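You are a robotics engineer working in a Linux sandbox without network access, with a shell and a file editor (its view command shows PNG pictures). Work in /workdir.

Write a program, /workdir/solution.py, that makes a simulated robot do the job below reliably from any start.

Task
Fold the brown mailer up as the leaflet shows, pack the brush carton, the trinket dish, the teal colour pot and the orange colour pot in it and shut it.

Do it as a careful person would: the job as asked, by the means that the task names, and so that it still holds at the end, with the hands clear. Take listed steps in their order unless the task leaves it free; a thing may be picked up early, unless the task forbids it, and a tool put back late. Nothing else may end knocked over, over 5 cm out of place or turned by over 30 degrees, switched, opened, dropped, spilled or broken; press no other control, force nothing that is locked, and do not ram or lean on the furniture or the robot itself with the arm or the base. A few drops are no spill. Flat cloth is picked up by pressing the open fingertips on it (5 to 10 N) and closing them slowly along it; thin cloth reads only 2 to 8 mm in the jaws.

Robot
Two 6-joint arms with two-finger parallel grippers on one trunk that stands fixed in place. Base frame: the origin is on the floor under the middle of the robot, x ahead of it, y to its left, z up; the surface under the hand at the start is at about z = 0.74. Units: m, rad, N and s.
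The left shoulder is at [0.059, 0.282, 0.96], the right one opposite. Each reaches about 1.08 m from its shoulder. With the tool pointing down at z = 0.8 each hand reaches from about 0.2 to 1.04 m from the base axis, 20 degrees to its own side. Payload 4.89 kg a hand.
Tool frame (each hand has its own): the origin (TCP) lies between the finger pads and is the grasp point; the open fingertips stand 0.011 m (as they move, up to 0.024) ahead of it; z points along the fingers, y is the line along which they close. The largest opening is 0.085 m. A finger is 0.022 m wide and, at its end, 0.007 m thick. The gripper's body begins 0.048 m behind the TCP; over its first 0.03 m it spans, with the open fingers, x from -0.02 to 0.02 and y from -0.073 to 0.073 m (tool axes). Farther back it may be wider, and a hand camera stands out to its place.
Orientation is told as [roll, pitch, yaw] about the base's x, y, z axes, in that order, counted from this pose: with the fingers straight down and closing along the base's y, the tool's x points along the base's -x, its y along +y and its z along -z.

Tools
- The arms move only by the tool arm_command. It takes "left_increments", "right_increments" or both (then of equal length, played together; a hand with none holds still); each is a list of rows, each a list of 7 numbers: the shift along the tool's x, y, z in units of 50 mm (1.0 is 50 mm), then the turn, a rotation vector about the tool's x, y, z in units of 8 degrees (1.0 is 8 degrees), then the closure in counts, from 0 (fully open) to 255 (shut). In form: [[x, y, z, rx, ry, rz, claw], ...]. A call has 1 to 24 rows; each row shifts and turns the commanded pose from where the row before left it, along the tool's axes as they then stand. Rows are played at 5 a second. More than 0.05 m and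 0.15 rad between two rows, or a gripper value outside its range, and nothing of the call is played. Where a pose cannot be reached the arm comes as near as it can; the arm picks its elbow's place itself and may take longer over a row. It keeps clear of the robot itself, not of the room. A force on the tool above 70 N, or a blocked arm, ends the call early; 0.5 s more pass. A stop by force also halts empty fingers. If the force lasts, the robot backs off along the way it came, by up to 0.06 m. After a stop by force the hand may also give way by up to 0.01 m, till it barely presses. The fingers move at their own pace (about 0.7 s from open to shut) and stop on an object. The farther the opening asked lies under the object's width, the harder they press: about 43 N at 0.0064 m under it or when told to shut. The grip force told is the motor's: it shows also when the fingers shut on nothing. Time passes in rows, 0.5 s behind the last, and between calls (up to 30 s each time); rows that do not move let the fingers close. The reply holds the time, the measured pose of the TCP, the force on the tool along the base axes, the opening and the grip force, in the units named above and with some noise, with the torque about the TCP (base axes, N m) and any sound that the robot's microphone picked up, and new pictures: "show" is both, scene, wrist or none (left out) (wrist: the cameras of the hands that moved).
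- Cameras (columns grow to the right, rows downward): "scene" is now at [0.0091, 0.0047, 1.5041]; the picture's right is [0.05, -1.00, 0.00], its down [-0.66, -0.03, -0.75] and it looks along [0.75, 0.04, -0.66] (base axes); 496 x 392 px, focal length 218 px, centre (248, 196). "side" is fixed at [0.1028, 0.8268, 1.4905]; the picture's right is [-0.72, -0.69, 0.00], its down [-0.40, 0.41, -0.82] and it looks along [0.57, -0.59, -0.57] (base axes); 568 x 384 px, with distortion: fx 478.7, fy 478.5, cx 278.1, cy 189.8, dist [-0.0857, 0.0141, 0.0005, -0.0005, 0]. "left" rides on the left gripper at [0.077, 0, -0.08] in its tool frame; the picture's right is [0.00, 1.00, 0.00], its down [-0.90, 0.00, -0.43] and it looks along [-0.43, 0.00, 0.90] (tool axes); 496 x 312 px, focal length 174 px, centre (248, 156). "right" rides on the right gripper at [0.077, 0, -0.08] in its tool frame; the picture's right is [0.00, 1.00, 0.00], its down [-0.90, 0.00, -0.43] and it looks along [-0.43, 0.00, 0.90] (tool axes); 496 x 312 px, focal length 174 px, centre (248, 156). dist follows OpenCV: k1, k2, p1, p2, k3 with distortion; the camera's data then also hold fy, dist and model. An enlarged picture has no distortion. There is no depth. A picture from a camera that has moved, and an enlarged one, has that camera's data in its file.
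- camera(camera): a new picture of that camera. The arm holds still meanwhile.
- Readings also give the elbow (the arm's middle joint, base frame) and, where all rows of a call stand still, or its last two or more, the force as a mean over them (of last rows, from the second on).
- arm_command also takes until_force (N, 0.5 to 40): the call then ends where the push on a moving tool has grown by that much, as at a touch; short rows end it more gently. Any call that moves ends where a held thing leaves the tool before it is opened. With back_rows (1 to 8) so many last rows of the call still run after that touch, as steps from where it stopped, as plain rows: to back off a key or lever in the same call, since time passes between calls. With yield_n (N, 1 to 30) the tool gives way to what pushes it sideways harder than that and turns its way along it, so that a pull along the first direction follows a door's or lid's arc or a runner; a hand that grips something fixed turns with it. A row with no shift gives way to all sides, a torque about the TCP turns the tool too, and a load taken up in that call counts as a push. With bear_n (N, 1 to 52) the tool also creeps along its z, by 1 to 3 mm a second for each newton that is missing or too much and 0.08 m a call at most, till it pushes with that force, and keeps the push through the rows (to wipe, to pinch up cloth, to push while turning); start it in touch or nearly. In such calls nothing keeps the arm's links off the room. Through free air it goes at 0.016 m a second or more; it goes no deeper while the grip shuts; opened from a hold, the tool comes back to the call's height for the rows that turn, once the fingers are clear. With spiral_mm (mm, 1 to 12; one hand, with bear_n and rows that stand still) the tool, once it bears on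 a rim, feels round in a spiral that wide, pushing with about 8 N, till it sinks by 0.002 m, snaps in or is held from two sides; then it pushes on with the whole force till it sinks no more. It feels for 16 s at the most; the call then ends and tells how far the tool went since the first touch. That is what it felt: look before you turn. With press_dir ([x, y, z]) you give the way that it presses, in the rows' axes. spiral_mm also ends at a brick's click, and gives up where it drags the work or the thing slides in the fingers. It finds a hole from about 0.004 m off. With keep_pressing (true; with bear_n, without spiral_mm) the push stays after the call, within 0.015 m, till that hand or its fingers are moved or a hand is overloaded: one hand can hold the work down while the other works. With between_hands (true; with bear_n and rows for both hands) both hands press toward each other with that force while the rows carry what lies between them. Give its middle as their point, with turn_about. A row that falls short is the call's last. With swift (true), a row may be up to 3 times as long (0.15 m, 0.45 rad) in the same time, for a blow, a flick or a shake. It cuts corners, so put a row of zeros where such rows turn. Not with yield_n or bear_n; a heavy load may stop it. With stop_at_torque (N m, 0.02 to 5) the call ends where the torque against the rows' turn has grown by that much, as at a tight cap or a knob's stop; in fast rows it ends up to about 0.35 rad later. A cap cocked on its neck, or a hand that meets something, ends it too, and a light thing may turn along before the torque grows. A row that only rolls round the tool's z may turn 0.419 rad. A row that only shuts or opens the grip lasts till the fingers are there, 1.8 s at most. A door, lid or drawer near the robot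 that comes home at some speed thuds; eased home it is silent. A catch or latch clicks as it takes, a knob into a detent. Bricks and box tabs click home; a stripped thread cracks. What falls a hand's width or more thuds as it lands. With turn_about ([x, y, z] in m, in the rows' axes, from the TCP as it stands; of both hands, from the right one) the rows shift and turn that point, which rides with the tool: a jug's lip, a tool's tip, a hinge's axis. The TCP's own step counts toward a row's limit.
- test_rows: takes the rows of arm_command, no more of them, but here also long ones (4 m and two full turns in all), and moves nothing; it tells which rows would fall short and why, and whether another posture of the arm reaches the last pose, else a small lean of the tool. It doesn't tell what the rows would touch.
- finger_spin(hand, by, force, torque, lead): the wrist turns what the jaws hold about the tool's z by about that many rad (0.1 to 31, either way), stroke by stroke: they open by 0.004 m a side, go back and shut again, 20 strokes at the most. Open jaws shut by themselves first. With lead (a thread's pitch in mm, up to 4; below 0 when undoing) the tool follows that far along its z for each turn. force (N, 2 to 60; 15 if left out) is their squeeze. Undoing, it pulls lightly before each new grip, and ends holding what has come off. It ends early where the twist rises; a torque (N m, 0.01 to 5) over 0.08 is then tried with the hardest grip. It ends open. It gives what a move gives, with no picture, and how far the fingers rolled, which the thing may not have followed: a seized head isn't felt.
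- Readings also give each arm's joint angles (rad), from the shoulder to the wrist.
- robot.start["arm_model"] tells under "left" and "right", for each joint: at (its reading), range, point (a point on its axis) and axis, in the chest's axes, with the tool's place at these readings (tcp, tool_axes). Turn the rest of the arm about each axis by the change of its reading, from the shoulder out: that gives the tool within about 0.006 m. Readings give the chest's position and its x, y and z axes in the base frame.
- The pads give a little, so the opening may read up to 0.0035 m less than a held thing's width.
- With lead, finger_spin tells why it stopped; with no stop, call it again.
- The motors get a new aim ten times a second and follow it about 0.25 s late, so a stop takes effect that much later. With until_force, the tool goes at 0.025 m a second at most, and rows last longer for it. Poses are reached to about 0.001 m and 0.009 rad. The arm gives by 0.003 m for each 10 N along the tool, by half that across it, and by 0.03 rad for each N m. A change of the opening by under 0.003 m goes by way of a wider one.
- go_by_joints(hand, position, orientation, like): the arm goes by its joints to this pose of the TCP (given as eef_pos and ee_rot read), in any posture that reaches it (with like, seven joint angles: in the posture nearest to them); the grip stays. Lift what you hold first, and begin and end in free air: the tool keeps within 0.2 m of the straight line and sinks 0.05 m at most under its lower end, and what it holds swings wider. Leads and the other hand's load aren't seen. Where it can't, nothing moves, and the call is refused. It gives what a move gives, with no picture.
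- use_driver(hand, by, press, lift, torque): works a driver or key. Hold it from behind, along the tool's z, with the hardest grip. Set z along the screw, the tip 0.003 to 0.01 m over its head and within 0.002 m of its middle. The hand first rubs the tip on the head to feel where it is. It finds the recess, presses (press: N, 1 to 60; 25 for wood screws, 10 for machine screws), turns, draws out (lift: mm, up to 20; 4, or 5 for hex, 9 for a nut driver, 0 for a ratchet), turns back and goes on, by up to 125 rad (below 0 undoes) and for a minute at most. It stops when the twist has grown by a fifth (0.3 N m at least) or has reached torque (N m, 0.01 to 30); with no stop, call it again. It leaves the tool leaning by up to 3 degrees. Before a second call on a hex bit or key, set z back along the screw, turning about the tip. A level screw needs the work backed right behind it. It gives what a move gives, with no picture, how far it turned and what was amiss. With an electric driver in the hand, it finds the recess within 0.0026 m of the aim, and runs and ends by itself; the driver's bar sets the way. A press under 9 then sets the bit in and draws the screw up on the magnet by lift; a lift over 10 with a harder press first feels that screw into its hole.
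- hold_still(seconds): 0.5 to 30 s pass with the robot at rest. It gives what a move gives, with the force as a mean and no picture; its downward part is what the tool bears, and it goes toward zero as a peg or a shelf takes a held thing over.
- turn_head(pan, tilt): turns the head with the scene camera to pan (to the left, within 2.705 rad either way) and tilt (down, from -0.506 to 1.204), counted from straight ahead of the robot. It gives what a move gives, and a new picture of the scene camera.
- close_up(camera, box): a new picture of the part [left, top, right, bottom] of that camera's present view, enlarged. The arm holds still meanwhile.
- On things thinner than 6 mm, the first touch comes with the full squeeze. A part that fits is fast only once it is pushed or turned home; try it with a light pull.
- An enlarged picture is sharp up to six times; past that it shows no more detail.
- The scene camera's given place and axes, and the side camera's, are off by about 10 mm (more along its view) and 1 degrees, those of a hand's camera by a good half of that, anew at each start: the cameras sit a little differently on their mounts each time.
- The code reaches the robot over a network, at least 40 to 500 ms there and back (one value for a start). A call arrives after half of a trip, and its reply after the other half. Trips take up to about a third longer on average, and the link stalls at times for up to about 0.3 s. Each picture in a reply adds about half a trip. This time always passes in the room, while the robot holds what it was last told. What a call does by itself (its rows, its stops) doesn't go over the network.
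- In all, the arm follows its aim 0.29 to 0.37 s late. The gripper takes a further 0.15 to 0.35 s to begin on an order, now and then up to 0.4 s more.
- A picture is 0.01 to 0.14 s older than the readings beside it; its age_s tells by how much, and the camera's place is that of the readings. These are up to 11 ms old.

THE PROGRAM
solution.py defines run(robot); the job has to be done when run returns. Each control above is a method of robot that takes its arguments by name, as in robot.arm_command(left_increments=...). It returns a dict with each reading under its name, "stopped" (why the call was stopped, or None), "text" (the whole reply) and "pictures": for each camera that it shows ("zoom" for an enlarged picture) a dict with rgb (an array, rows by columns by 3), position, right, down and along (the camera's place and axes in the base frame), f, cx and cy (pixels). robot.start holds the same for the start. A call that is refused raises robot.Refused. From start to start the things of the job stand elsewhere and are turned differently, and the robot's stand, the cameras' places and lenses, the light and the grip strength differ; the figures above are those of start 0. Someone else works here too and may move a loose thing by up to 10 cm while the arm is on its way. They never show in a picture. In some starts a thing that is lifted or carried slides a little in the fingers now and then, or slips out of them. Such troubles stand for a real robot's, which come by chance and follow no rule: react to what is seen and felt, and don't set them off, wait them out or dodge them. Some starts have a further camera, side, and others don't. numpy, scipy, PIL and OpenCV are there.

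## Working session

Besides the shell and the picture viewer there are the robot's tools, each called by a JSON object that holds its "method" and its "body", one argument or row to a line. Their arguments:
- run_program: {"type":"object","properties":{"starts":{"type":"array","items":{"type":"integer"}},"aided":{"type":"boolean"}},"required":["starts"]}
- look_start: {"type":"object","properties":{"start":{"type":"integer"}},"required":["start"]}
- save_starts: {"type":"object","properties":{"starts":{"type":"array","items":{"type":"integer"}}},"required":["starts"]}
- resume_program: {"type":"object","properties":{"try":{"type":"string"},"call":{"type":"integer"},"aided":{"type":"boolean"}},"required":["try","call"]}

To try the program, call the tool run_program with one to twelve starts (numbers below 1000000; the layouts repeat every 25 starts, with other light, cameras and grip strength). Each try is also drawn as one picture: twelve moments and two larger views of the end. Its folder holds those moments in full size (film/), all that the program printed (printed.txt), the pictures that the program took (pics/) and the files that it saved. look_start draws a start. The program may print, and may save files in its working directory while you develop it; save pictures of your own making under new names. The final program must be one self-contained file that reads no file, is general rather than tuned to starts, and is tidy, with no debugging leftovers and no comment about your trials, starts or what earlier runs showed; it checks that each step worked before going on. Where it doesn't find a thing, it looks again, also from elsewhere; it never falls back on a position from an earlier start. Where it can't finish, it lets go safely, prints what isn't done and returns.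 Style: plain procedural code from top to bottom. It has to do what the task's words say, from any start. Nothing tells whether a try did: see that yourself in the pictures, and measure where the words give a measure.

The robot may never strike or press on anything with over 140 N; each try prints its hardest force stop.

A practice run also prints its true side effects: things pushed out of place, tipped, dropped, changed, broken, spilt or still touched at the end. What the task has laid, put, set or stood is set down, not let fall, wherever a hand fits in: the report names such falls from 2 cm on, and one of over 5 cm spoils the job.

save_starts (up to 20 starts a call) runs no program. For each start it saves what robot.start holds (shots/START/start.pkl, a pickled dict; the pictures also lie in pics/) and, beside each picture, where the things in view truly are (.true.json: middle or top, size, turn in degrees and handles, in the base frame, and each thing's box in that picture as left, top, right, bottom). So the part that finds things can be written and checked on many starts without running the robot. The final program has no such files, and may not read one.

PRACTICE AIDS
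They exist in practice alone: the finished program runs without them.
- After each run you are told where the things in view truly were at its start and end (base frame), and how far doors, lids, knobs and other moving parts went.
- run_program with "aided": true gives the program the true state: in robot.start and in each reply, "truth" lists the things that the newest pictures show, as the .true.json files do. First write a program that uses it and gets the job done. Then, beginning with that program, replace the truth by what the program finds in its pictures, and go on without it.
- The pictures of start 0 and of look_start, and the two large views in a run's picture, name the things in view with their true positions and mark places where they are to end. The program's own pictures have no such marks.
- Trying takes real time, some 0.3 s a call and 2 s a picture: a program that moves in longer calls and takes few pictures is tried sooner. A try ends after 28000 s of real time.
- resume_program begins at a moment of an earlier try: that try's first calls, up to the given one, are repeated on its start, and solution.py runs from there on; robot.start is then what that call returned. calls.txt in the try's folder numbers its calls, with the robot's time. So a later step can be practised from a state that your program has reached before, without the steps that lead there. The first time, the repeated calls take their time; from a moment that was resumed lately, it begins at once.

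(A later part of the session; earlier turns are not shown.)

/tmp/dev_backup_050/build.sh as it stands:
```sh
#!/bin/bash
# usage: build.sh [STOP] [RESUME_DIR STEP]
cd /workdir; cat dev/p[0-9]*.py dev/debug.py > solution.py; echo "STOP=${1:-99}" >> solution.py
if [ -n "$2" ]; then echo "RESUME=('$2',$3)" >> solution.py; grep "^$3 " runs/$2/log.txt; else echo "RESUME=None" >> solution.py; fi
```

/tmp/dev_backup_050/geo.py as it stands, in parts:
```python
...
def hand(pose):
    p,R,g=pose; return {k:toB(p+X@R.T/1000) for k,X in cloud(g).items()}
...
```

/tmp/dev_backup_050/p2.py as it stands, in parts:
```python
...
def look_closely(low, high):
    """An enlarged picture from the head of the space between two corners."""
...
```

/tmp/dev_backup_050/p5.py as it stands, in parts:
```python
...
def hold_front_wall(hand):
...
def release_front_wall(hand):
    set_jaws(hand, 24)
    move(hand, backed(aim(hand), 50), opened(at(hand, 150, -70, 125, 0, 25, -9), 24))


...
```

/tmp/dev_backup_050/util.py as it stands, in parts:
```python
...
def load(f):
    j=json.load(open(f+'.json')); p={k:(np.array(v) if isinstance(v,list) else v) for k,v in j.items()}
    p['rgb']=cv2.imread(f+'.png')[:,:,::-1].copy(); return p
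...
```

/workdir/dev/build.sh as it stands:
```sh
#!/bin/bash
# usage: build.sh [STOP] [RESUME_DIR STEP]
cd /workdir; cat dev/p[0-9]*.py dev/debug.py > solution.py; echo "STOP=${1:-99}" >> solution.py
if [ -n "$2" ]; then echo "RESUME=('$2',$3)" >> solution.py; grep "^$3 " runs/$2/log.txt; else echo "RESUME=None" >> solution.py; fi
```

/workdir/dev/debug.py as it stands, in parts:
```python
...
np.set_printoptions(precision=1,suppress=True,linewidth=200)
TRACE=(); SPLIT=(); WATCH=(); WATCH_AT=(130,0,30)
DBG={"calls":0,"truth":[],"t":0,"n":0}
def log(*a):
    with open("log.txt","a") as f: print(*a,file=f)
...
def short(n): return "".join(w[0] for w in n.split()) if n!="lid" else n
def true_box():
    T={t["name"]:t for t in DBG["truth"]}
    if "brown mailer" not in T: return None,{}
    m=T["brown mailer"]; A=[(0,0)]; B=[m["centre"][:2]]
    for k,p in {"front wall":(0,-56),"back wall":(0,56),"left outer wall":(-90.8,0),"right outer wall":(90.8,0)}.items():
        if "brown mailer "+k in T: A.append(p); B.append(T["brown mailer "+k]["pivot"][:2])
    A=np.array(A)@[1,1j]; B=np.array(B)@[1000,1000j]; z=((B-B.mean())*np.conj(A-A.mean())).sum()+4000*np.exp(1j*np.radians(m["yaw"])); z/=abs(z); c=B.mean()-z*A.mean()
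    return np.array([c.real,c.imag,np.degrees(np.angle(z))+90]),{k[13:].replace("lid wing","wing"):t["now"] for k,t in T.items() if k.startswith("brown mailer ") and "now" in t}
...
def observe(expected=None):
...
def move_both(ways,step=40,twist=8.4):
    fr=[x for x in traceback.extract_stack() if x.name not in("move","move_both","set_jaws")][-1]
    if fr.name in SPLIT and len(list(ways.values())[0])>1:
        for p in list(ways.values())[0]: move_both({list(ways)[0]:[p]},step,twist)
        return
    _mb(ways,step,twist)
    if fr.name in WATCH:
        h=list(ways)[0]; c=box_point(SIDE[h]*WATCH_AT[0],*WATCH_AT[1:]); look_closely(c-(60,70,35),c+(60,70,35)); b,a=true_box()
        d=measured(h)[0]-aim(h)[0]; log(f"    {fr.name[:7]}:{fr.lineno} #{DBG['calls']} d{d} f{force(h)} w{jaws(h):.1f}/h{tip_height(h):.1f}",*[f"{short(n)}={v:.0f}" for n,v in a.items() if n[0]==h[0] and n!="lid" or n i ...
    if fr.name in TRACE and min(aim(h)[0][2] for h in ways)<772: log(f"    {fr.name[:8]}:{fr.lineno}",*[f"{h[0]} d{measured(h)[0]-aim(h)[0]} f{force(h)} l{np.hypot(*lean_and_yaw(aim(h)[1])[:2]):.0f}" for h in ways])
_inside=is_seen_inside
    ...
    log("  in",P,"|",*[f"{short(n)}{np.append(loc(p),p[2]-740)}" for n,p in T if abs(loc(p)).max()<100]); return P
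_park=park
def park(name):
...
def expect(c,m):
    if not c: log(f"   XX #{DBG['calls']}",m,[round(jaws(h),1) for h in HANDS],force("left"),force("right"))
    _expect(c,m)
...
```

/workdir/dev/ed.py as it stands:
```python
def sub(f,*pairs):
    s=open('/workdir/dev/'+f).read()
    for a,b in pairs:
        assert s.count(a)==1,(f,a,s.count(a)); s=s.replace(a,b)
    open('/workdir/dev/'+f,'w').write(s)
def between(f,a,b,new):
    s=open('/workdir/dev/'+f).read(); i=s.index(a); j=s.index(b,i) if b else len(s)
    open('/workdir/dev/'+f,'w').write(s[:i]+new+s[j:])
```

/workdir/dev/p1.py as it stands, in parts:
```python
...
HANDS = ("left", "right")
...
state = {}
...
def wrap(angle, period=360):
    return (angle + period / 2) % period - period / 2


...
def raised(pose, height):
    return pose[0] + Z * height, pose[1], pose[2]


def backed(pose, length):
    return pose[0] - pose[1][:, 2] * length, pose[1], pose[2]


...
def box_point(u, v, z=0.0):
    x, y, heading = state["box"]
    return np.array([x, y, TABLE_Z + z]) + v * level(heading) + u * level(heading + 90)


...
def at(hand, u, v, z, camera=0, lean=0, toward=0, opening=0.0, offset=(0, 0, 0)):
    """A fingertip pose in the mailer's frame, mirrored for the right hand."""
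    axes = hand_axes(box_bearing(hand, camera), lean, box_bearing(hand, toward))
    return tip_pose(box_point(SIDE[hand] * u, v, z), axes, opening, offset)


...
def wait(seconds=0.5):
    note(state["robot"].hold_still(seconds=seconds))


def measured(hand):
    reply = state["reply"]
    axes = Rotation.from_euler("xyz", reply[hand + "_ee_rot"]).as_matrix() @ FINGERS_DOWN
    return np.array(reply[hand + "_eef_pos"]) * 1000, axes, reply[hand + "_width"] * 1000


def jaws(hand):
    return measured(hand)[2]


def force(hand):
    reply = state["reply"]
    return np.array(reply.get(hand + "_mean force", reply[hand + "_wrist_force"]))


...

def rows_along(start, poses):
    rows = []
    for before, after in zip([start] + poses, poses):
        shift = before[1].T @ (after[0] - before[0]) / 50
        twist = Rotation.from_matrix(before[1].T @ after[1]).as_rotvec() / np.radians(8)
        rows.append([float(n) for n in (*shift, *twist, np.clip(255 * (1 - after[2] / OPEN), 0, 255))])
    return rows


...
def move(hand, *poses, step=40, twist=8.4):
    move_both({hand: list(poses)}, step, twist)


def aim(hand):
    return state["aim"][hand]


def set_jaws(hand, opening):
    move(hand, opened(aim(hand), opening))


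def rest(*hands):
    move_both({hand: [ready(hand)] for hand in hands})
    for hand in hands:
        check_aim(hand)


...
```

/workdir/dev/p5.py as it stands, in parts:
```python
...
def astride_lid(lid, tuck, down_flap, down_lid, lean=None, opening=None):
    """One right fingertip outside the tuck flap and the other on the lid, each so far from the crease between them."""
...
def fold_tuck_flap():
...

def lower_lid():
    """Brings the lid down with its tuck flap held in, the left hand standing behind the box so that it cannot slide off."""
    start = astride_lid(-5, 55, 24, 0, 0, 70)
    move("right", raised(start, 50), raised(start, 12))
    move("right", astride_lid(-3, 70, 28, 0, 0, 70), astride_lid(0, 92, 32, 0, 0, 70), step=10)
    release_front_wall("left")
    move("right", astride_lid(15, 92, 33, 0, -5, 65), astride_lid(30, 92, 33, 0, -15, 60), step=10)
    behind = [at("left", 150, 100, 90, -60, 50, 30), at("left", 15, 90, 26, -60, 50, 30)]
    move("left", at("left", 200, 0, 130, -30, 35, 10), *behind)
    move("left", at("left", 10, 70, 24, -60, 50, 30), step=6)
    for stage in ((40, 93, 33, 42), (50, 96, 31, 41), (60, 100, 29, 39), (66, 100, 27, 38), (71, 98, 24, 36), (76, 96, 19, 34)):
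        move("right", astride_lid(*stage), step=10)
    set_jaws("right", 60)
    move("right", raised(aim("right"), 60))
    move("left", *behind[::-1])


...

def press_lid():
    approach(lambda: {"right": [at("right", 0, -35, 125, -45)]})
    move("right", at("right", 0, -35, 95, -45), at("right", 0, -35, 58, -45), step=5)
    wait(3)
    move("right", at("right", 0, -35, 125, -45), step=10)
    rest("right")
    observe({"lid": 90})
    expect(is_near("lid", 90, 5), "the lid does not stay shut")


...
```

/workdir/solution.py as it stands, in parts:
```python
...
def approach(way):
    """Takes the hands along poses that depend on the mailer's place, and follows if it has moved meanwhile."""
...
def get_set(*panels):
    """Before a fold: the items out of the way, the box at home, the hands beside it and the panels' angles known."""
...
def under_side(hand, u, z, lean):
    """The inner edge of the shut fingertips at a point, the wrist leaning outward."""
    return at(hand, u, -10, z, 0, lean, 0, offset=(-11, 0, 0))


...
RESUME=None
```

```bash
cd /workdir && sed -n 1386,1400p solution.py; for s in 11 14 15 12; do echo == $s; grep -A12 -m1 "^16 " runs/061_start$s/log.txt | cut -c1-170; done; grep -n -E "^(54[0-9]|55[0-9]) " runs/061_start11/calls.txt | cut -c1-250
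```

```text
    behind = [at("left", 150, 100, 90, -60, 50, 30), at("left", 15, 90, 26, -60, 50, 30)]
    move("left", at("left", 200, 0, 130, -30, 35, 10), *behind)
    move("left", at("left", 10, 70, 24, -60, 50, 30), step=6)
    for stage in ((40, 93, 33, 42), (50, 96, 31, 41), (60, 100, 29, 39), (66, 100, 27, 38), (71, 98, 24, 36), (76, 96, 19, 34)):
        move("right", astride_lid(*stage), step=10)
    set_jaws("right", 60)
    move("right", raised(aim("right"), 60))
    move("left", *behind[::-1])


def shut_lid():
    get_set("lid")
    expect(state["folds"]["lid"] < 25, "the lid stands half shut")
    hold_front_wall("left")
    if state["folds"].get("tuck flap", 0) < 30:
== 11
16 shut_lid #525 t890
  o51 #532 make_room s0.90 [705.4 -31.1   0.3] e[ 0.4 -0.1  0.3]
  o52 #536 get_set s0.81 [705.  -31.1   0.2] e[-0.4  0.2 -0.1] lid=-1
  o53 #540 approach s0.79 [705.3 -31.4   0.3] e[0.2 0.2 0.2] (fw 86)
   MM #557 trinket dish now at [644. -15. 752.] {'yaw': -144.0, 'tilt': 0, 'foot_top_z': [0.742, 0.762]}
   MM #557 colour pot now at [638. -83. 753.] {'yaw': -116.0, 'tilt': 0, 'foot_top_z': [0.742, 0.763]}
   !! #557 lower_lid:1390 stopped in row 2 (right hand): the held thing left the tool; the commanded pose is now the measured one
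   MM #567 brush carton now at [ 718. -221.  751.] {'yaw': -4.0, 'tilt': 0, 'foot_top_z': [0.742, 0.76]}
   MM #567 trinket dish now at [ 717. -162.  752.] {'yaw': 127.0, 'tilt': 0, 'foot_top_z': [0.742, 0.763]}
   MM #567 colour pot now at [ 649. -204.  753.] {'yaw': 48.0, 'tilt': 0, 'foot_top_z': [0.742, 0.763]}
   MM #567 colour pot now at [ 649. -158.  753.] {'yaw': 154.0, 'tilt': 0, 'foot_top_z': [0.742, 0.763]}
   XX #576 the mailer cannot be made out [0.0, 2.1] [-0.3  0.7 -1.1] [ 0.1 -0.1  4.5]
  o54 #576 shut_lid s0.25 [705.3 -31.4   0.3] e[  4.4 154.6  90.3] lid=76/-10 (tf 1)
== 14
16 shut_lid #485 t731
  o49 #492 make_room s0.93 [658.5  30.8   0.1] e[ 0.5 -0.2  0.1]
  o50 #496 get_set s0.87 [658.5  30.8  -0.1] e[ 0.5  0.1 -0.1] lid=-2
  o51 #500 approach s0.84 [658.5  30.8  -0.1] e[ 0.6  0.1 -0. ] (fw 86)
   MM #517 colour pot now at [600. -18. 753.] {'yaw': 28.0, 'tilt': 0, 'foot_top_z': [0.742, 0.763]}
   !! #517 lower_lid:1390 stopped in row 2 (right hand): the held thing left the tool; the commanded pose is now the measured one
   !! #519 lower_lid:1390 stopped in row 2 (right hand): the held thing left the tool; the commanded pose is now the measured one
   MM #525 trinket dish now at [607.  49. 763.] {'yaw': 158.0, 'tilt': 10, 'foot_top_z': [0.747, 0.78]}
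   MM #525 colour pot now at [599. -18. 765.] {'yaw': 28.0, 'tilt': 10, 'foot_top_z': [0.751, 0.78]}
   !! #526 lower_lid:1392 stopped in row 2 (right hand): the held thing left the tool; the commanded pose is now the measured one
   MM #529 brush carton now at [ 687. -134.  755.] {'yaw': 0.0, 'tilt': 20, 'foot_top_z': [0.742, 0.769]}
   MM #529 trinket dish now at [673. -95. 770.] {'yaw': 71.0, 'tilt': 20, 'foot_top_z': [0.749, 0.792]}
   MM #529 colour pot now at [ 608. -130.  758.] {'yaw': 136.0, 'tilt': 20, 'foot_top_z': [0.739, 0.777]}
== 15
16 shut_lid #476 t934
  o46 #483 make_room s0.94 [659.7 -42.9   0.1] e[0.7 0.1 0.1]
  o47 #487 get_set s0.81 [659.8 -42.9   0.1] e[ 0.8 -0.3  0.1] lid=-2
  o48 #491 approach s0.80 [659.5 -42.9   0.1] e[0.5 0.  0.1] (fw 86)
   !! #509 lower_lid:1390 stopped in row 2 (right hand): the held thing left the tool; the commanded pose is now the measured one
  o49 #521 shut_lid s0.72 [653.8 -63.4   0.4] e[ 0.5 -0.4  0.2] lid=45 (tf 67)
   XX #521 the tuck flap has not gone in [0.1, 0.2] [0.4 0.5 0. ] [ 0.2  0.4 -0.6]
   TT the tuck flap has not gone in
16 shut_lid #524 t1031
  o50 #531 make_room s0.90 [654.  -63.3   0.3] e[ 1.  -0.3  0.3]
  o51 #535 approach s0.75 [653.9 -63.3   0.4] e[ 0.9 -0.4  0.4] (tf 67) (fw 86)
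  o52 #544 get_set s0.86 [663.3 -54.4   1.1] e[ 0.7 -0.4  0.2] lid=38
   XX #544 the lid stands half shut [0.2, 0.2] [-0.5 -0.5  0.8] [-0.5 -0.5 -0.7]
== 12
16 shut_lid #482 t786
  o46 #489 make_room s0.90 [664.   -2.9   0.9] e[-0.   0.1 -0.1]
  o47 #493 get_set s0.84 [664.   -2.8   0.8] e[ 0.3 -0.1 -0.1] lid=-2
  o48 #497 approach s0.78 [663.6  -2.9   0.8] e[-0.3 -0.3 -0.1] (fw 86)
   !! #519 lower_lid:1390 stopped in row 1 (right hand): the held thing left the tool; the commanded pose is now the measured one
  o49 #527 shut_lid s0.85 [663.8  -0.9   0.8] e[ 0.1  0.1 -0.1] lid=81
17 press_lid #527 t859
  o50 #531 approach s0.78 [663.3  -1.2   0.9] e[-0.7 -0.2 -0.1] (fw 86)
  o51 #538 press_lid s0.86 [663.7  -1.3   0.8] e[ 0.  -0.3 -0.1] lid=91
18 step_aside #538 t877
end 881.5
540:540 906.2 s camera
541:541 908.7 s arm_command
542:542 910.3 s arm_command
543:543 914.9 s arm_command
544:544 916.8 s arm_command
545:545 920.7 s arm_command
546:546 922.5 s hold_still
547:547 924.8 s arm_command
548:548 926.5 s arm_command
549:549 928.0 s arm_command
550:550 930.5 s arm_command
551:551 932.2 s arm_command
552:552 933.7 s arm_command
553:553 935.7 s arm_command
554:554 938.8 s arm_command
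555:555 943.0 s arm_command
556:556 944.8 s arm_command
557:557 946.4 s arm_command
558:558 947.4 s arm_command
559:559 948.8 s arm_command
```

View /workdir/runs/061_start11/film.png

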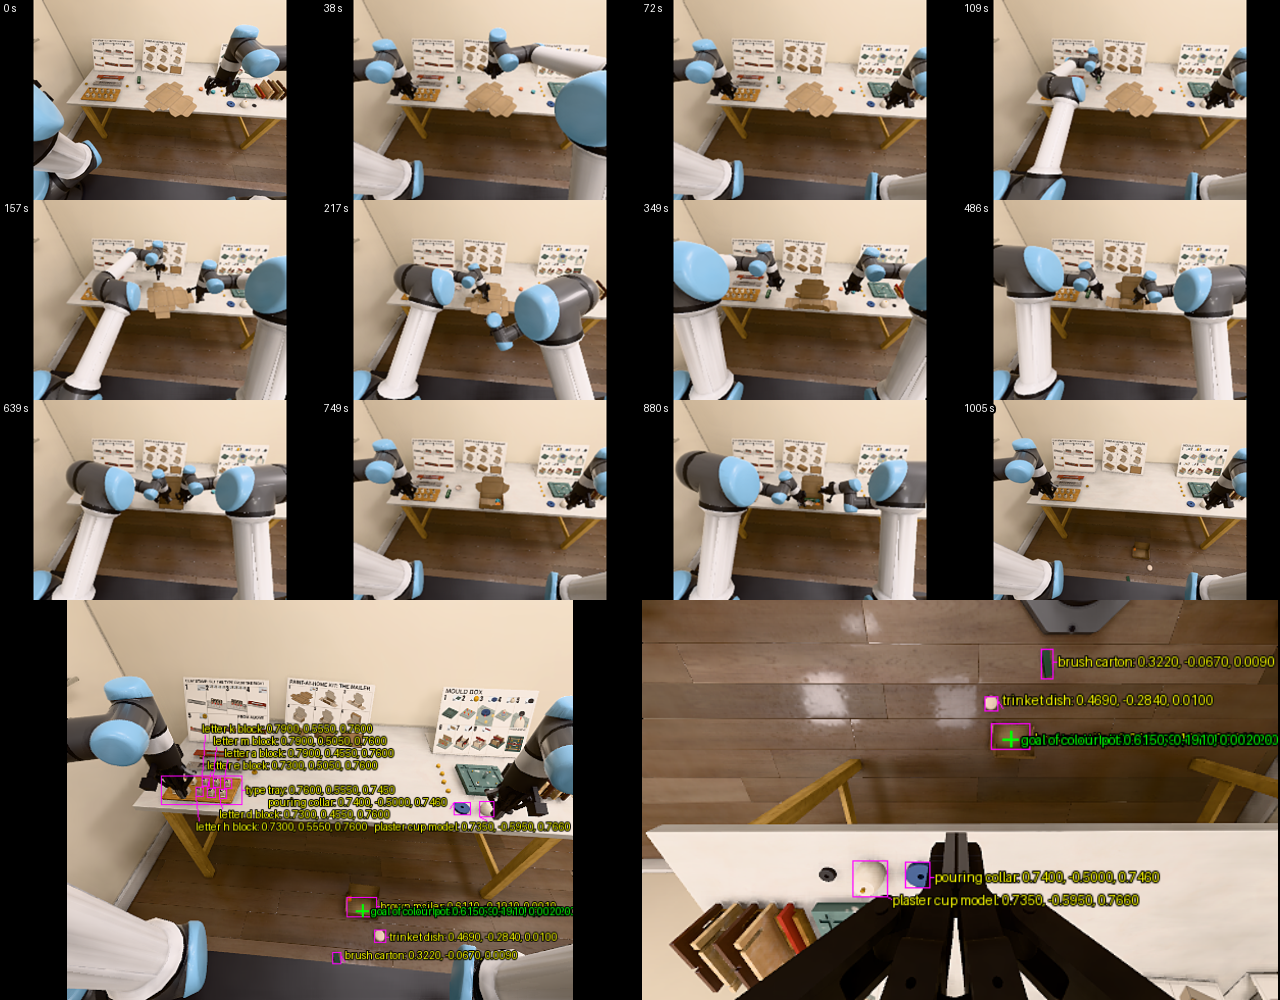

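```bash
cd /workdir && python3 - <<'E'
import sys; sys.path.insert(0,'dev')
from ed import *
sub('debug.py',('''    if fr.name in TRACE and''','''    if fr.name in LIDWATCH:
        c=box_point(0,10,70); look_closely(c-(90,130,70),c+(90,130,120)); b,a=true_box()
        try: state["robot"].close_up(camera="side",box=[int(n) for n in SIDEBOX()])
        except Exception: pass
        log(f"    {fr.name[:7]}:{fr.lineno} #{DBG['calls']} {''.join(h[0] for h in ways)} box{wrap(b-state['box']) if b is not None else ''} R d{measured('right')[0]-aim('right')[0]} f{force('right')} w{jaws('right'):.1f}/{aim('right')[2]:.0f} L f{force('left')}",*[f"{short(n)}={v:.0f}" for n,v in a.items() if n in("back wall","front wall","lid","tuck flap","left wing","right wing")])
    if fr.name in TRACE and'''),("TRACE=(); SPLIT=();","""def SIDEBOX():
    p=state["robot"].start.get("pictures",{}).get("side") or pickle.load(open("/workdir/dev/side.pkl","rb"))
    l=(box_point(0,10,80)/1000-np.array(p["position"]))@np.stack([p["right"],p["down"],p["along"]],axis=1); c=np.array([p["cx"],p["cy"]])+p["f"]*l[:2]/l[2]
    return [max(0,c[0]-75),max(0,c[1]-70),c[0]+75,c[1]+60]
LIDWATCH=(); TRACE=(); SPLIT=();"""))
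E
ls runs/061_start*/pics/000_side.png; ls shots | head -30; cat runs/061_start11/pics/000_side.json 2>/dev/null | head -30
```

```text
runs/061_start11/pics/000_side.png
runs/061_start12/pics/000_side.png
runs/061_start13/pics/000_side.png
runs/061_start14/pics/000_side.png
runs/061_start15/pics/000_side.png
runs/061_start16/pics/000_side.png
runs/061_start17/pics/000_side.png
runs/061_start6/pics/000_side.png
0
1
10
11
12
13
14
15
16
17
18
19
2
3
4
5
6
7
8
9
{"position": [0.5529, 0.9925, 1.4777], "right": [-0.9515, -0.3075, 0.0], "down": [-0.1549, 0.4793, -0.8639], "along": [0.2657, -0.822, -0.5037], "f": 478.7, "cx": 278.1, "cy": 189.8, "fy": 478.5, "dist": [-0.0857, 0.0141, 0.0005, -0.0005, 0], "model": "radial", "age_s": 0.08}
```

```bash
cd /workdir && python3 - <<'E'
import sys; sys.path.insert(0,'dev')
from ed import *
sub('debug.py',('''p=state["robot"].start.get("pictures",{}).get("side") or pickle.load(open("/workdir/dev/side.pkl","rb"))''','''import json; p=json.load(open(f"/workdir/runs/{RESUME[0]}/pics/000_side.json"))'''))
E
dev/build.sh 17 061_start11 16 | head -1; echo "MAXFAIL=0; LIDWATCH=('lower_lid','fold_tuck_flap','release_front_wall','hold_front_wall'); SPLIT=('lower_lid',)" >> solution.py
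```

```text
16 shut_lid #525 t890
```

{"method": "resume_program", "body": {
  "try": "061_start11",
  "call": 525,
  "aided": true
}}

```text
start 11: the program ran to its end; ended at 1005 s after 118 calls; force stops 0; side effects: kit box lid is still touched; kit box flap is still touched; picture: runs/062_start11/film.png
truly, at the start (base frame, m): brown mailer middle [0.8, 0.021, 0.741], turned 144.0 degrees; brush carton middle [0.977, 0.278, 0.749], turned -171.0 degrees; brown mailer inside top [0.797, 0.018, 0.742], turned 144.0 degrees; trinket dish middle [0.871, 0.229, 0.75], turned -143.0 degrees; colour pot middle [0.865, -0.387, 0.75], turned 134.0 degrees; colour pot middle [0.893, -0.287, 0.75], turned -119.0 degrees; brown mailer tuck flap middle [0.656, -0.176, 0.741], turned to -0.0 degrees (shut 90.0, open 0.0); brown mailer right lid wing middle [0.619, -0.053, 0.741], turned to 0.0 degrees (shut 90.0, open 0.0); brown mailer lid middle [0.703, -0.112, 0.741], turned to -0.0 degrees (shut 90.0, open 0.0); letter a block middle [0.73, 0.605, 0.76], turned -94.0 degrees; brown mailer left lid wing middle [0.785, -0.174, 0.741], turned to 0.0 degrees (shut 90.0, open 0.0); letter h block middle [0.73, 0.555, 0.76], turned -87.0 degrees; letter e block middle [0.73, 0.505, 0.76], turned -93.0 degrees; brown mailer right back ear middle [0.661, 0.022, 0.741], turned to 0.0 degrees (shut 90.0, open 0.0)
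truly, at the end (base frame, m): brown mailer middle [0.74, -0.153, 0.774], turned 179.0 degrees; brush carton middle [0.757, -0.193, 0.764], turned -1.0 degrees; brown mailer inside top [0.74, -0.157, 0.773], turned 179.0 degrees; trinket dish middle [0.71, -0.155, 0.782], turned 131.0 degrees; colour pot middle [0.673, -0.189, 0.762], turned 31.0 degrees; colour pot middle [0.672, -0.133, 0.792], turned 156.0 degrees; brown mailer tuck flap middle [0.727, -0.266, 0.922], turned to 10.7 degrees (shut 90.0, open 0.0); brown mailer right lid wing middle [0.652, -0.225, 0.85], turned to 95.4 degrees (shut 90.0, open 0.0); brown mailer lid middle [0.733, -0.245, 0.847], turned to 7.8 degrees (shut 90.0, open 0.0); brown mailer right wall top middle [0.648, -0.177, 0.815], turned to 88.2 degrees (shut 90.0, open 0.0); brown mailer left lid wing middle [0.813, -0.228, 0.861], turned to 97.1 degrees (shut 90.0, open 0.0); brown mailer right inner wall middle [0.652, -0.164, 0.792], turned to 92.3 degrees (shut 90.0, open 0.0); brown mailer right back ear middle [0.65, -0.19, 0.775], turned to 89.5 degrees (shut 90.0, open 0.0); brown mailer back wall middle [0.739, -0.214, 0.771], turned to 91.4 degrees (shut 90.0, open 0.0); brown mailer right outer wall middle [0.647, -0.164, 0.791], turned to 89.5 degrees (shut 90.0, open 0.0); brown mailer right front ear middle [0.649, -0.135, 0.807], turned to 89.5 degrees (shut 90.0, open 0.0)
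truly, parts that move: brown mailer tuck flap turns from 90 (shut) to 0 (open) degrees: -0 at the start, -0 to 117.2 on the way, 10.7 at the end; brown mailer right lid wing turns from 90 (shut) to 0 (open) degrees: 0 at the start, -0.4 to 165.7 on the way, 95.4 at the end; brown mailer lid turns from 90 (shut) to 0 (open) degrees: -0 at the start, -9.2 to 26.4 on the way, 7.8 at the end; brown mailer left lid wing turns from 90 (shut) to 0 (open) degrees: 0 at the start, 0 to 168.5 on the way, 97.1 at the end; brown mailer right back ear turns from 90 (shut) to 0 (open) degrees: 0 at the start, -46.7 to 163.5 on the way, 89.5 at the end; brown mailer back wall turns from 90 (shut) to 0 (open) degrees: -0 at the start, -0 to 157 on the way, 91.4 at the end; brown mailer right outer wall turns from 90 (shut) to 0 (open) degrees: -0 at the start, -0 to 91.1 on the way, 89.5 at the end; brown mailer right wall top turns from 90 (shut) to 0 (open) degrees: -0 at the start, -0 to 101.2 on the way, 88.2 at the end
TROUBLE the mailer cannot be made out
```

```bash
cd /workdir; grep -v "^  o\|MM" runs/062_start11/log.txt | sed -e 's/  */ /g' | cut -c1-170; ls runs/062_start11/pics | tail -70 | tr '\n' ' '
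```

```text
16 shut_lid #525 t0
 hold_fr:1013 #543 l box[-0.4 -0.4 0.1] R d[-1.2 -2.9 -0.1] f[-0.6 -0.2 0.7] w0.0/0 L f[-0.4 1.5 0.3] fw=86 lw=97 bw=86 lid=-2
 hold_fr:1014 #546 l box[-1.3 0.1 0.7] R d[-1.2 -2.9 -0.2] f[0. 0.2 0. ] w0.0/0 L f[0.1 0.2 0.2] fw=86 lw=97 bw=86 lid=-1
 fold_tu:1368 #549 r box[-1.3 0. 0.7] R d[-1.4 -1.6 0.5] f[ 0.3 -0.1 0.3] w39.8/40 L f[0.3 0.4 0.5] tf=0 fw=86 lid=-1 rw=96 lw=97
 fold_tu:1369 #552 r box[-1.3 0. 0.7] R d[-1.4 -1.8 0.3] f[ 0.1 -0.2 -0.1] w1.9/0 L f[ 0.2 -0.1 -0.1] tf=3 fw=86 lid=0 rw=96 lw=97
 fold_tu:1371 #555 r box[-0.3 0. 0.7] R d[-3.2 -2.6 0.7] f[-2.4 -0.2 0.1] w1.9/0 L f[ 0. -1.8 0.6] tf=104 fw=86 rw=96 lid=-9
 fold_tu:1373 #559 r box[-1.3 0. 0.7] R d[-2.6 -2.6 0.8] f[-0.6 0.3 2.1] w1.9/0 L f[-0.2 0.3 0.1] tf=56 fw=86 rw=96 lid=1 lw=97
 fold_tu:1374 #562 r box[-1.3 0. 0.7] R d[-2.7 -2.8 -0.4] f[-0.1 0.1 0.6] w40.0/40 L f[-0.2 0.3 0. ] tf=57 fw=86 rw=96 lid=1 lw=97
 fold_tu:1375 #565 r box[-1.4 -0.2 0.5] R d[-1.7 -2.3 0.4] f[ 0.1 0.1 -0.2] w40.0/40 L f[-0.7 0.3 -0.2] fw=86 tf=57 lw=97 bw=86 rw=96
 lower_l:1382 #568 r box[-1.4 -0.2 0.5] R d[-2.6 -2.4 1.5] f[-0.2 0.2 -0.2] w69.9/70 L f[-1.9 0.4 1.8] fw=86 tf=57 lw=97 bw=86 lid=1
 lower_l:1382 #571 r box[-1.3 0. 0.7] R d[-2.1 -3.5 0.1] f[-0.7 0.3 0.4] w69.9/70 L f[0.6 0. 0.7] tf=57 fw=86 lid=1 lw=97 rw=96
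 lower_l:1383 #574 r box[-1.3 0. 0.7] R d[-2. -3.3 1.2] f[0.3 0.4 0.8] w69.9/70 L f[ 0.1 -0.6 -0.5] tf=71 fw=86 lid=3 rw=96 lw=97
 lower_l:1383 #577 r box[-1.3 0. 0.7] R d[-1.8 -2.8 1. ] f[1.1 0.1 0.7] w69.9/70 L f[ 0.2 0.2 -0.3] tf=88 fw=86 lid=8 rw=96 lw=97
 release:1022 #580 l box[-1.3 0. 0.7] R d[-1.9 -2.8 0.5] f[0.1 0.2 1.4] w69.9/70 L f[ 0.1 0.1 -0. ] tf=88 fw=86 lid=8 rw=96 lw=97
 release:1023 #583 l box[-1.4 -0.1 0.5] R d[-1.9 -2.7 0.5] f[-0.1 -0.6 1.7] w69.9/70 L f[ 0.9 -1.2 0.1] tf=88 lid=8 rw=96 lw=97 bw=86
 lower_l:1385 #586 r box[-1.4 -0.1 0.5] R d[-1.9 -2.4 0.5] f[-0.6 0.1 0.9] w65.1/65 L f[-0.2 0.6 -0.4] tf=90 lid=19 rw=96 lw=97 bw=86
 lower_l:1385 #589 r box[-24.5 0.1 -0.1] R d[-1.5 -3.2 2.6] f[ 2.2 -0.8 3.3] w61.7/60 L f[-0.1 0.4 0.8] tf=69 lid=6 rw=96 lw=97 bw=86
 lower_l:1387 #592 l box[-24.4 0. -0.1] R d[-1.5 -3.1 2.2] f[ 0.2 -0.9 2.8] w61.7/60 L f[-0.1 0.9 1. ] tf=70 lid=6 rw=96 lw=97 bw=86 fw=86
 lower_l:1387 #595 l box[-24.4 0. -0.1] R d[-1.6 -3.1 2.1] f[1.4 0.3 2.9] w61.7/60 L f[ 0.3 0. -0.7] tf=70 lid=6 rw=96 lw=97 bw=86
 lower_l:1387 #598 l box[-24.4 0.7 -0.1] R d[-1.4 -2.9 1.6] f[1.4 0.9 2.1] w62.0/60 L f[ 0. -0.7 0. ] tf=71 lid=6 bw=86 rw=96 lw=97
 lower_l:1388 #601 l box[-24.4 0.7 -0.1] R d[-1.3 -2.9 1.5] f[ 0.8 -0.5 2.6] w62.0/60 L f[-0.3 0.2 0.6] tf=71 lid=6 bw=86 rw=96 lw=97
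 !! #602 lower_lid:1390 stopped in row 2 (right hand): the held thing left the tool; the commanded pose is now the measured one
 lower_l:1390 #605 r box[-48.4 2. -0.1] R d[0.8 0.2 1.4] f[ 0.5 -0.4 3.7] w54.0/53 L f[-0.4 0.3 0.4] lid=-5 tf=94 bw=91 rw=96 lw=97
 lower_l:1390 #608 r box[-48.4 2. -0.1] R d[1.6 0.5 5.9] f[-0.3 -0.2 9.7] w55.1/50 L f[0.5 0.2 0.7] lid=-1 tf=100 bw=91 rw=96 lw=97
 lower_l:1390 #611 r box[-48.4 2. -0.1] R d[ 2. 0.5 13.2] f[-1.6 -2.4 23.5] w54.1/46 L f[-0.9 0.5 0.8] lid=10 tf=101 bw=91 rw=96 lw=97 fw=86
 lower_l:1390 #614 r box[-48.4 2. -0.1] R d[-0.1 0.4 6.3] f[-2.8 -0.7 9.9] w47.9/44 L f[-0.6 0.4 -0.8] lid=23 tf=117 bw=91 rw=96 lw=97 fw=86
 lower_l:1390 #617 r box[-48.4 2.4 -0.4] R d[1.2 0.7 9.5] f[-2.1 -1.9 17.3] w47.9/42 L f[ 0.6 -0.9 0.6] lid=26 tf=117 bw=91 rw=96 lw=97 fw=86
 lower_l:1390 #620 r box[-48.4 2.7 -0.4] R d[ 1.6 0.7 13.8] f[-2.3 -0.9 24.5] w47.9/39 L f[0.2 0.6 0.5] lid=25 tf=116 bw=91 rw=96 lw=97 fw=86
 lower_l:1391 #623 r box[-49.4 2.4 -0.4] R d[ 1.5 0.6 15.9] f[-0.5 -0.1 2.3] w60.1/60 L f[ 0.2 0.1 -0.1] lid=22 tf=110 bw=91 rw=96 lw=97 fw=86
 lower_l:1392 #626 r box[-44.1 6.4 9.7] R d[0.3 0.4 0.8] f[0. 0.7 0. ] w60.0/60 L f[0.1 0.9 0.8] tf=69 lid=12 bw=91 rw=96 lw=97 fw=86
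 lower_l:1393 #629 l box[-44.1 6.4 9.7] R d[0.1 0.4 1. ] f[0.1 0.3 0.5] w60.0/60 L f[ 0.4 -0.5 0.6] tf=69 lid=12 rw=96 bw=91 lw=97 fw=86
 lower_l:1393 #632 l box[-44.1 6.4 9.7] R d[0.2 0.1 1. ] f[ 0.6 0.5 -0.7] w60.0/60 L f[-0.1 -0.3 -0.6] tf=69 lid=12 rw=96 lw=97 bw=91 fw=86
 !! #633 rest:260 stopped in row 14 (right hand): the held thing left the tool; the commanded pose is now the measured one
 XX #643 the mailer cannot be made out [0.1, 2.7] [ 0.1 0.4 -0.5] [-0.2 0.6 0. ]
 TT the mailer cannot be made out
end 1000.5
651_zoom.json 651_zoom.png 652_zoom.json 652_zoom.png 654_zoom.json 654_zoom.png 655_zoom.json 655_zoom.png 657_zoom.json 657_zoom.png 658_zoom.json 658_zoom.png 661_zoom.json 661_zoom.png 662_zoom.json 662_zoom.png 664_zoom.json 664_zoom.png 665_zoom.json 665_zoom.png 668_zoom.json 668_zoom.png 669_zoom.json 669_zoom.png 671_zoom.json 671_zoom.png 672_zoom.json 672_zoom.png 674_zoom.json 674_zoom.png 675_zoom.json 675_zoom.png 677_zoom.json 677_zoom.png 678_zoom.json 678_zoom.png 680_zoom.json 680_zoom.png 681_zoom.json 681_zoom.png 683_zoom.json 683_zoom.png 684_zoom.json 684_zoom.png 686_zoom.json 686_zoom.png 687_zoom.json 687_zoom.png 689_zoom.json 689_zoom.png 690_zoom.json 690_zoom.png 693_zoom.json 693_zoom.png 694_left.json 694_left.png 695_right.json 695_right.png 696_zoom.json 696_zoom.png 697_zoom.json 697_zoom.png 698_zoom.json 698_zoom.png 699_zoom.json 699_zoom.png 700_left.json 700_left.png 701_right.json 701_right.png 
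```

```bash
cd /workdir && cat dev/mont.py; ls runs/062_start11/pics | grep png | sed -n '/^5[89]\|^6/p' | tr '\n' ' ' | cut -c1-1500
```

```text
import sys,glob,cv2,numpy as np,os
# usage: mont.py run cols scale pattern...
run=sorted(glob.glob(f'/workdir/runs/{sys.argv[1]}*'))[-1] if sys.argv[1]!='last' else sorted(glob.glob('/workdir/runs/*'))[-1]
cols=int(sys.argv[2]); sc=float(sys.argv[3]); fs=[]
for p in sys.argv[4:]: fs+=sorted(glob.glob(f'{run}/pics/{p}*.png') or glob.glob(f'{run}/{p}*.png'))
ims=[]
for f in fs:
    im=cv2.imread(f); im=cv2.resize(im,None,fx=sc,fy=sc,interpolation=cv2.INTER_AREA if sc<1 else cv2.INTER_CUBIC)
    cv2.putText(im,os.path.basename(f)[:-4],(3,14),0,0.5,(0,0,255),1); ims.append(im)
H=max(i.shape[0] for i in ims); W=max(i.shape[1] for i in ims)
ims=[cv2.copyMakeBorder(i,0,H-i.shape[0],0,W-i.shape[1],0) for i in ims]
while len(ims)%cols: ims.append(ims[0]*0)
cv2.imwrite('/workdir/view/m.png',np.vstack([np.hstack(ims[i:i+cols]) for i in range(0,len(ims),cols)]))
print(run,len(fs))
581_right.png 583_zoom.png 584_zoom.png 585_zoom.png 586_zoom.png 587_left.png 588_right.png 590_zoom.png 591_left.png 592_right.png 594_zoom.png 595_left.png 596_right.png 598_zoom.png 599_zoom.png 601_zoom.png 602_zoom.png 604_zoom.png 605_zoom.png 607_zoom.png 608_zoom.png 610_zoom.png 611_zoom.png 615_zoom.png 616_zoom.png 618_zoom.png 619_zoom.png 621_zoom.png 622_zoom.png 624_zoom.png 625_zoom.png 627_zoom.png 628_zoom.png 630_zoom.png 631_zoom.png 633_zoom.png 634_zoom.png 636_zoom.png 637_zoom.png 639_zoom.png 640_zoom.png 642_zoom.png 643_zoom.png 645_zoom.png 646_zoom.png 648_zoom.png 649_zoom.png 651_zoom.png 652_zoom.png 654_zoom.png 655_zoom.png 657_zoom.png 658_zoom.png 661_zoom.png 662_zoom.png 664_zoom.png 665_zoom.png 668_zoom.png 669_zoom.png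 671_zoom.png 672_zoom.png 674_zoom.png 675_zoom.png 677_zoom.png 678_zoom.png 680_zoom.png 681_zoom.png 683_zoom.png 684_zoom.png 686_zoom.png 687_zoom.png 689_zoom.png 690_zoom.png 693_zoom.png 694_left.png 695_right.png 696_zoom.png 697_zoom.png 698_zoom.png 699_zoom.png 
```

```bash
cd /workdir && python3 dev/mont.py 062 3 0.8 631 637 646 649 661 671 && python3 -c "
import cv2; print(cv2.imread('/workdir/view/m.png').shape)"
```

```text
/workdir/runs/062_start11 6
(628, 1362, 3)
```

View /workdir/view/m.png

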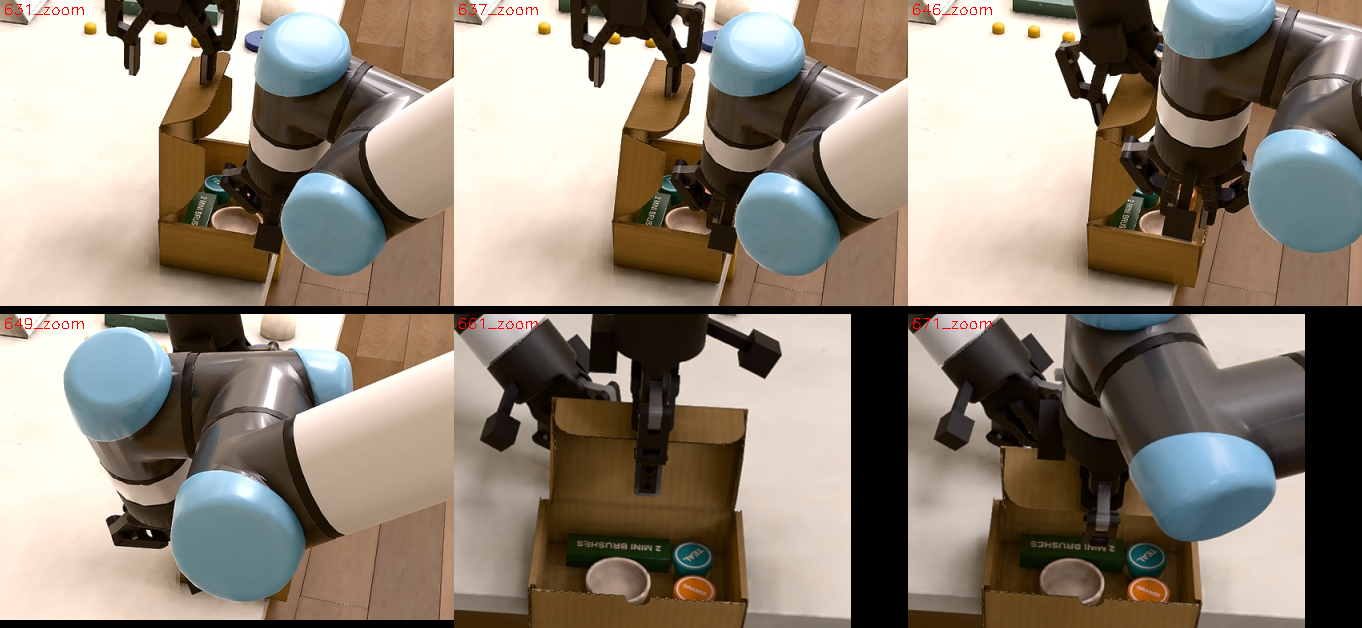

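```bash
cd /workdir && python3 - <<'E'
import sys; sys.path.insert(0,'dev')
from ed import *
between('p5.py','def lower_lid():','def press_lid():','''def pin_side_wall(hand):
    """Pins the box by the top of a side wall, beside the lid's way."""
    approach(lambda: {hand: [under_side(hand, 115, 95, 20)]})
    move(hand, under_side(hand, 88, 66, 20), step=10)
    trim_aim(hand)
    move(hand, under_side(hand, 88, 58, 20), under_side(hand, 87, 51, 20), step=2)
    expect(10 < force(hand)[2] < 45, "the box is not held down")


def lower_lid():
    """Brings the lid down with its tuck flap held in."""
    start = astride_lid(-5, 55, 24, 0, 0, 70)
    move("right", raised(start, 50), raised(start, 12))
    for stage in ((-3, 70, 28, 0, 0, 70), (0, 92, 32, 0, 0, 70), (15, 92, 33, 0, -5, 65), (30, 92, 33, 0, -15, 60),
                  (40, 93, 33, 42), (50, 96, 31, 41), (60, 100, 29, 39), (66, 100, 27, 38), (71, 98, 24, 36), (76, 96, 19, 34)):
        move("right", astride_lid(*stage), step=10)
    set_jaws("right", 60)
    move("right", raised(aim("right"), 60), at("right", 0, -70, 230, opening=60), at("right", 170, -50, 230, -45, opening=60))


def shut_lid():
    get_set("lid")
    expect(state["folds"]["lid"] < 25, "the lid stands half shut")
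    if state["folds"].get("tuck flap", 0) < 30:
        hold_front_wall("left")
        fold_tuck_flap()
        release_front_wall("left")
    pin_side_wall("left")
    lower_lid()
    move("left", backed(aim("left"), 60))
    rest(*HANDS)
    state["folds"]["tuck flap"] = 92
    observe({"lid": 76})
    expect(state["folds"]["lid"] > 66, "the tuck flap has not gone in")


''')
sub('p1.py',('''def rows_along(start, poses):''','''def trim_aim(hand):
    """Takes a free hand's place from its readings, so that the moves close by are exact."""
    wait()
    state["aim"][hand] = (measured(hand)[0], *aim(hand)[1:])


def rows_along(start, poses):'''))
sub('debug.py',('''_park=park''','''_check=check_aim
def check_aim(hand):
    DBG.setdefault("d",[]).append((hand[0],state["readings since stop"][hand],*(measured(hand)[0]-aim(hand)[0]).round(1))); _check(hand)
    with open("aim.txt","a") as f: print(DBG["calls"],*DBG["d"][-1],file=f)
_trim=trim_aim
def trim_aim(hand):
    a=aim(hand)[0]; m=measured(hand)[0]; _trim(hand); log("   trim",hand,m-a,aim(hand)[0]-a)
_park=park'''))
E
dev/build.sh 18 061_start11 16 | head -1; echo "MAXFAIL=0; LIDWATCH=('lower_lid','pin_side_wall'); SPLIT=()
_look=look
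def look(c):
    if not DBG.get('once'): DBG['once']=1; print(list(state['robot'].camera(camera=c)))
    return _look(c)" >> solution.py
```

```text
16 shut_lid #525 t890
```

{"method": "resume_program", "body": {
  "try": "061_start11",
  "call": 525,
  "aided": true
}}

```text
start 11: the program ran to its end; ended at 989 s after 89 calls; force stops 0; side effects: none; picture: runs/063_start11/film.png
truly, at the start (base frame, m): brown mailer middle [0.8, 0.021, 0.741], turned 144.0 degrees; brush carton middle [0.977, 0.278, 0.749], turned -171.0 degrees; brown mailer inside top [0.797, 0.018, 0.742], turned 144.0 degrees; trinket dish middle [0.871, 0.229, 0.75], turned -143.0 degrees; colour pot middle [0.865, -0.387, 0.75], turned 134.0 degrees; colour pot middle [0.893, -0.287, 0.75], turned -119.0 degrees; brown mailer tuck flap middle [0.656, -0.176, 0.741], turned to -0.0 degrees (shut 90.0, open 0.0); brown mailer right lid wing middle [0.619, -0.053, 0.741], turned to 0.0 degrees (shut 90.0, open 0.0); brown mailer lid middle [0.703, -0.112, 0.741], turned to -0.0 degrees (shut 90.0, open 0.0); letter a block middle [0.73, 0.605, 0.76], turned -94.0 degrees; brown mailer left lid wing middle [0.785, -0.174, 0.741], turned to 0.0 degrees (shut 90.0, open 0.0); letter h block middle [0.73, 0.555, 0.76], turned -87.0 degrees; letter e block middle [0.73, 0.505, 0.76], turned -93.0 degrees; brown mailer right back ear middle [0.661, 0.022, 0.741], turned to 0.0 degrees (shut 90.0, open 0.0)
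truly, at the end (base frame, m): brown mailer middle [0.715, -0.03, 0.741], turned -84.0 degrees; brush carton middle [0.745, -0.01, 0.751], turned 96.0 degrees; brown mailer inside top [0.719, -0.029, 0.742], turned -84.0 degrees; trinket dish middle [0.701, -0.015, 0.752], turned -138.0 degrees; colour pot middle [0.741, -0.078, 0.752], turned 143.0 degrees; colour pot middle [0.701, -0.083, 0.752], turned -111.0 degrees; brown mailer left lid wing middle [0.715, 0.05, 0.822], turned to 97.2 degrees (shut 90.0, open 0.0); brown mailer right lid wing middle [0.731, -0.109, 0.822], turned to 95.8 degrees (shut 90.0, open 0.0); brown mailer left wall top middle [0.706, 0.059, 0.795], turned to 87.1 degrees (shut 90.0, open 0.0); brown mailer right wall top middle [0.724, -0.118, 0.795], turned to 87.7 degrees (shut 90.0, open 0.0); brown mailer right front ear middle [0.691, -0.121, 0.768], turned to 89.5 degrees (shut 90.0, open 0.0); brown mailer left outer wall middle [0.706, 0.061, 0.768], turned to 89.5 degrees (shut 90.0, open 0.0); brown mailer left front ear middle [0.673, 0.055, 0.768], turned to 89.5 degrees (shut 90.0, open 0.0); brown mailer left inner wall middle [0.707, 0.056, 0.769], turned to 92.2 degrees (shut 90.0, open 0.0); brown mailer right outer wall middle [0.724, -0.12, 0.768], turned to 89.5 degrees (shut 90.0, open 0.0); brown mailer right inner wall middle [0.724, -0.115, 0.769], turned to 91.5 degrees (shut 90.0, open 0.0)
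truly, parts that move: brown mailer tuck flap turns from 90 (shut) to 0 (open) degrees: -0 at the start, -41.3 to 104.1 on the way, -5.6 at the end; brown mailer right lid wing turns from 90 (shut) to 0 (open) degrees: 0 at the start, 0 to 95.9 on the way, 95.8 at the end; brown mailer lid turns from 90 (shut) to 0 (open) degrees: -0 at the start, -8.9 to 83.5 on the way, 49.5 at the end; brown mailer left lid wing turns from 90 (shut) to 0 (open) degrees: 0 at the start, 0 to 97.4 on the way, 97.2 at the end; brown mailer right back ear turns from 90 (shut) to 0 (open) degrees: 0 at the start, 0 to 89.5 on the way, 89.5 at the end; brown mailer left wall top turns from 90 (shut) to 0 (open) degrees: 87 at the start, 87 to 87.1 on the way, 87.1 at the end; brown mailer right wall top turns from 90 (shut) to 0 (open) degrees: 88 at the start, 87.7 to 88 on the way, 87.7 at the end; brown mailer left outer wall turns from 90 (shut) to 0 (open) degrees: 89.5 at the start, 89.5 to 90.6 on the way, 89.5 at the end
['stopped', 'text', 'taken', 'truth', 'pictures']
TROUBLE the tuck flap has not gone in
```

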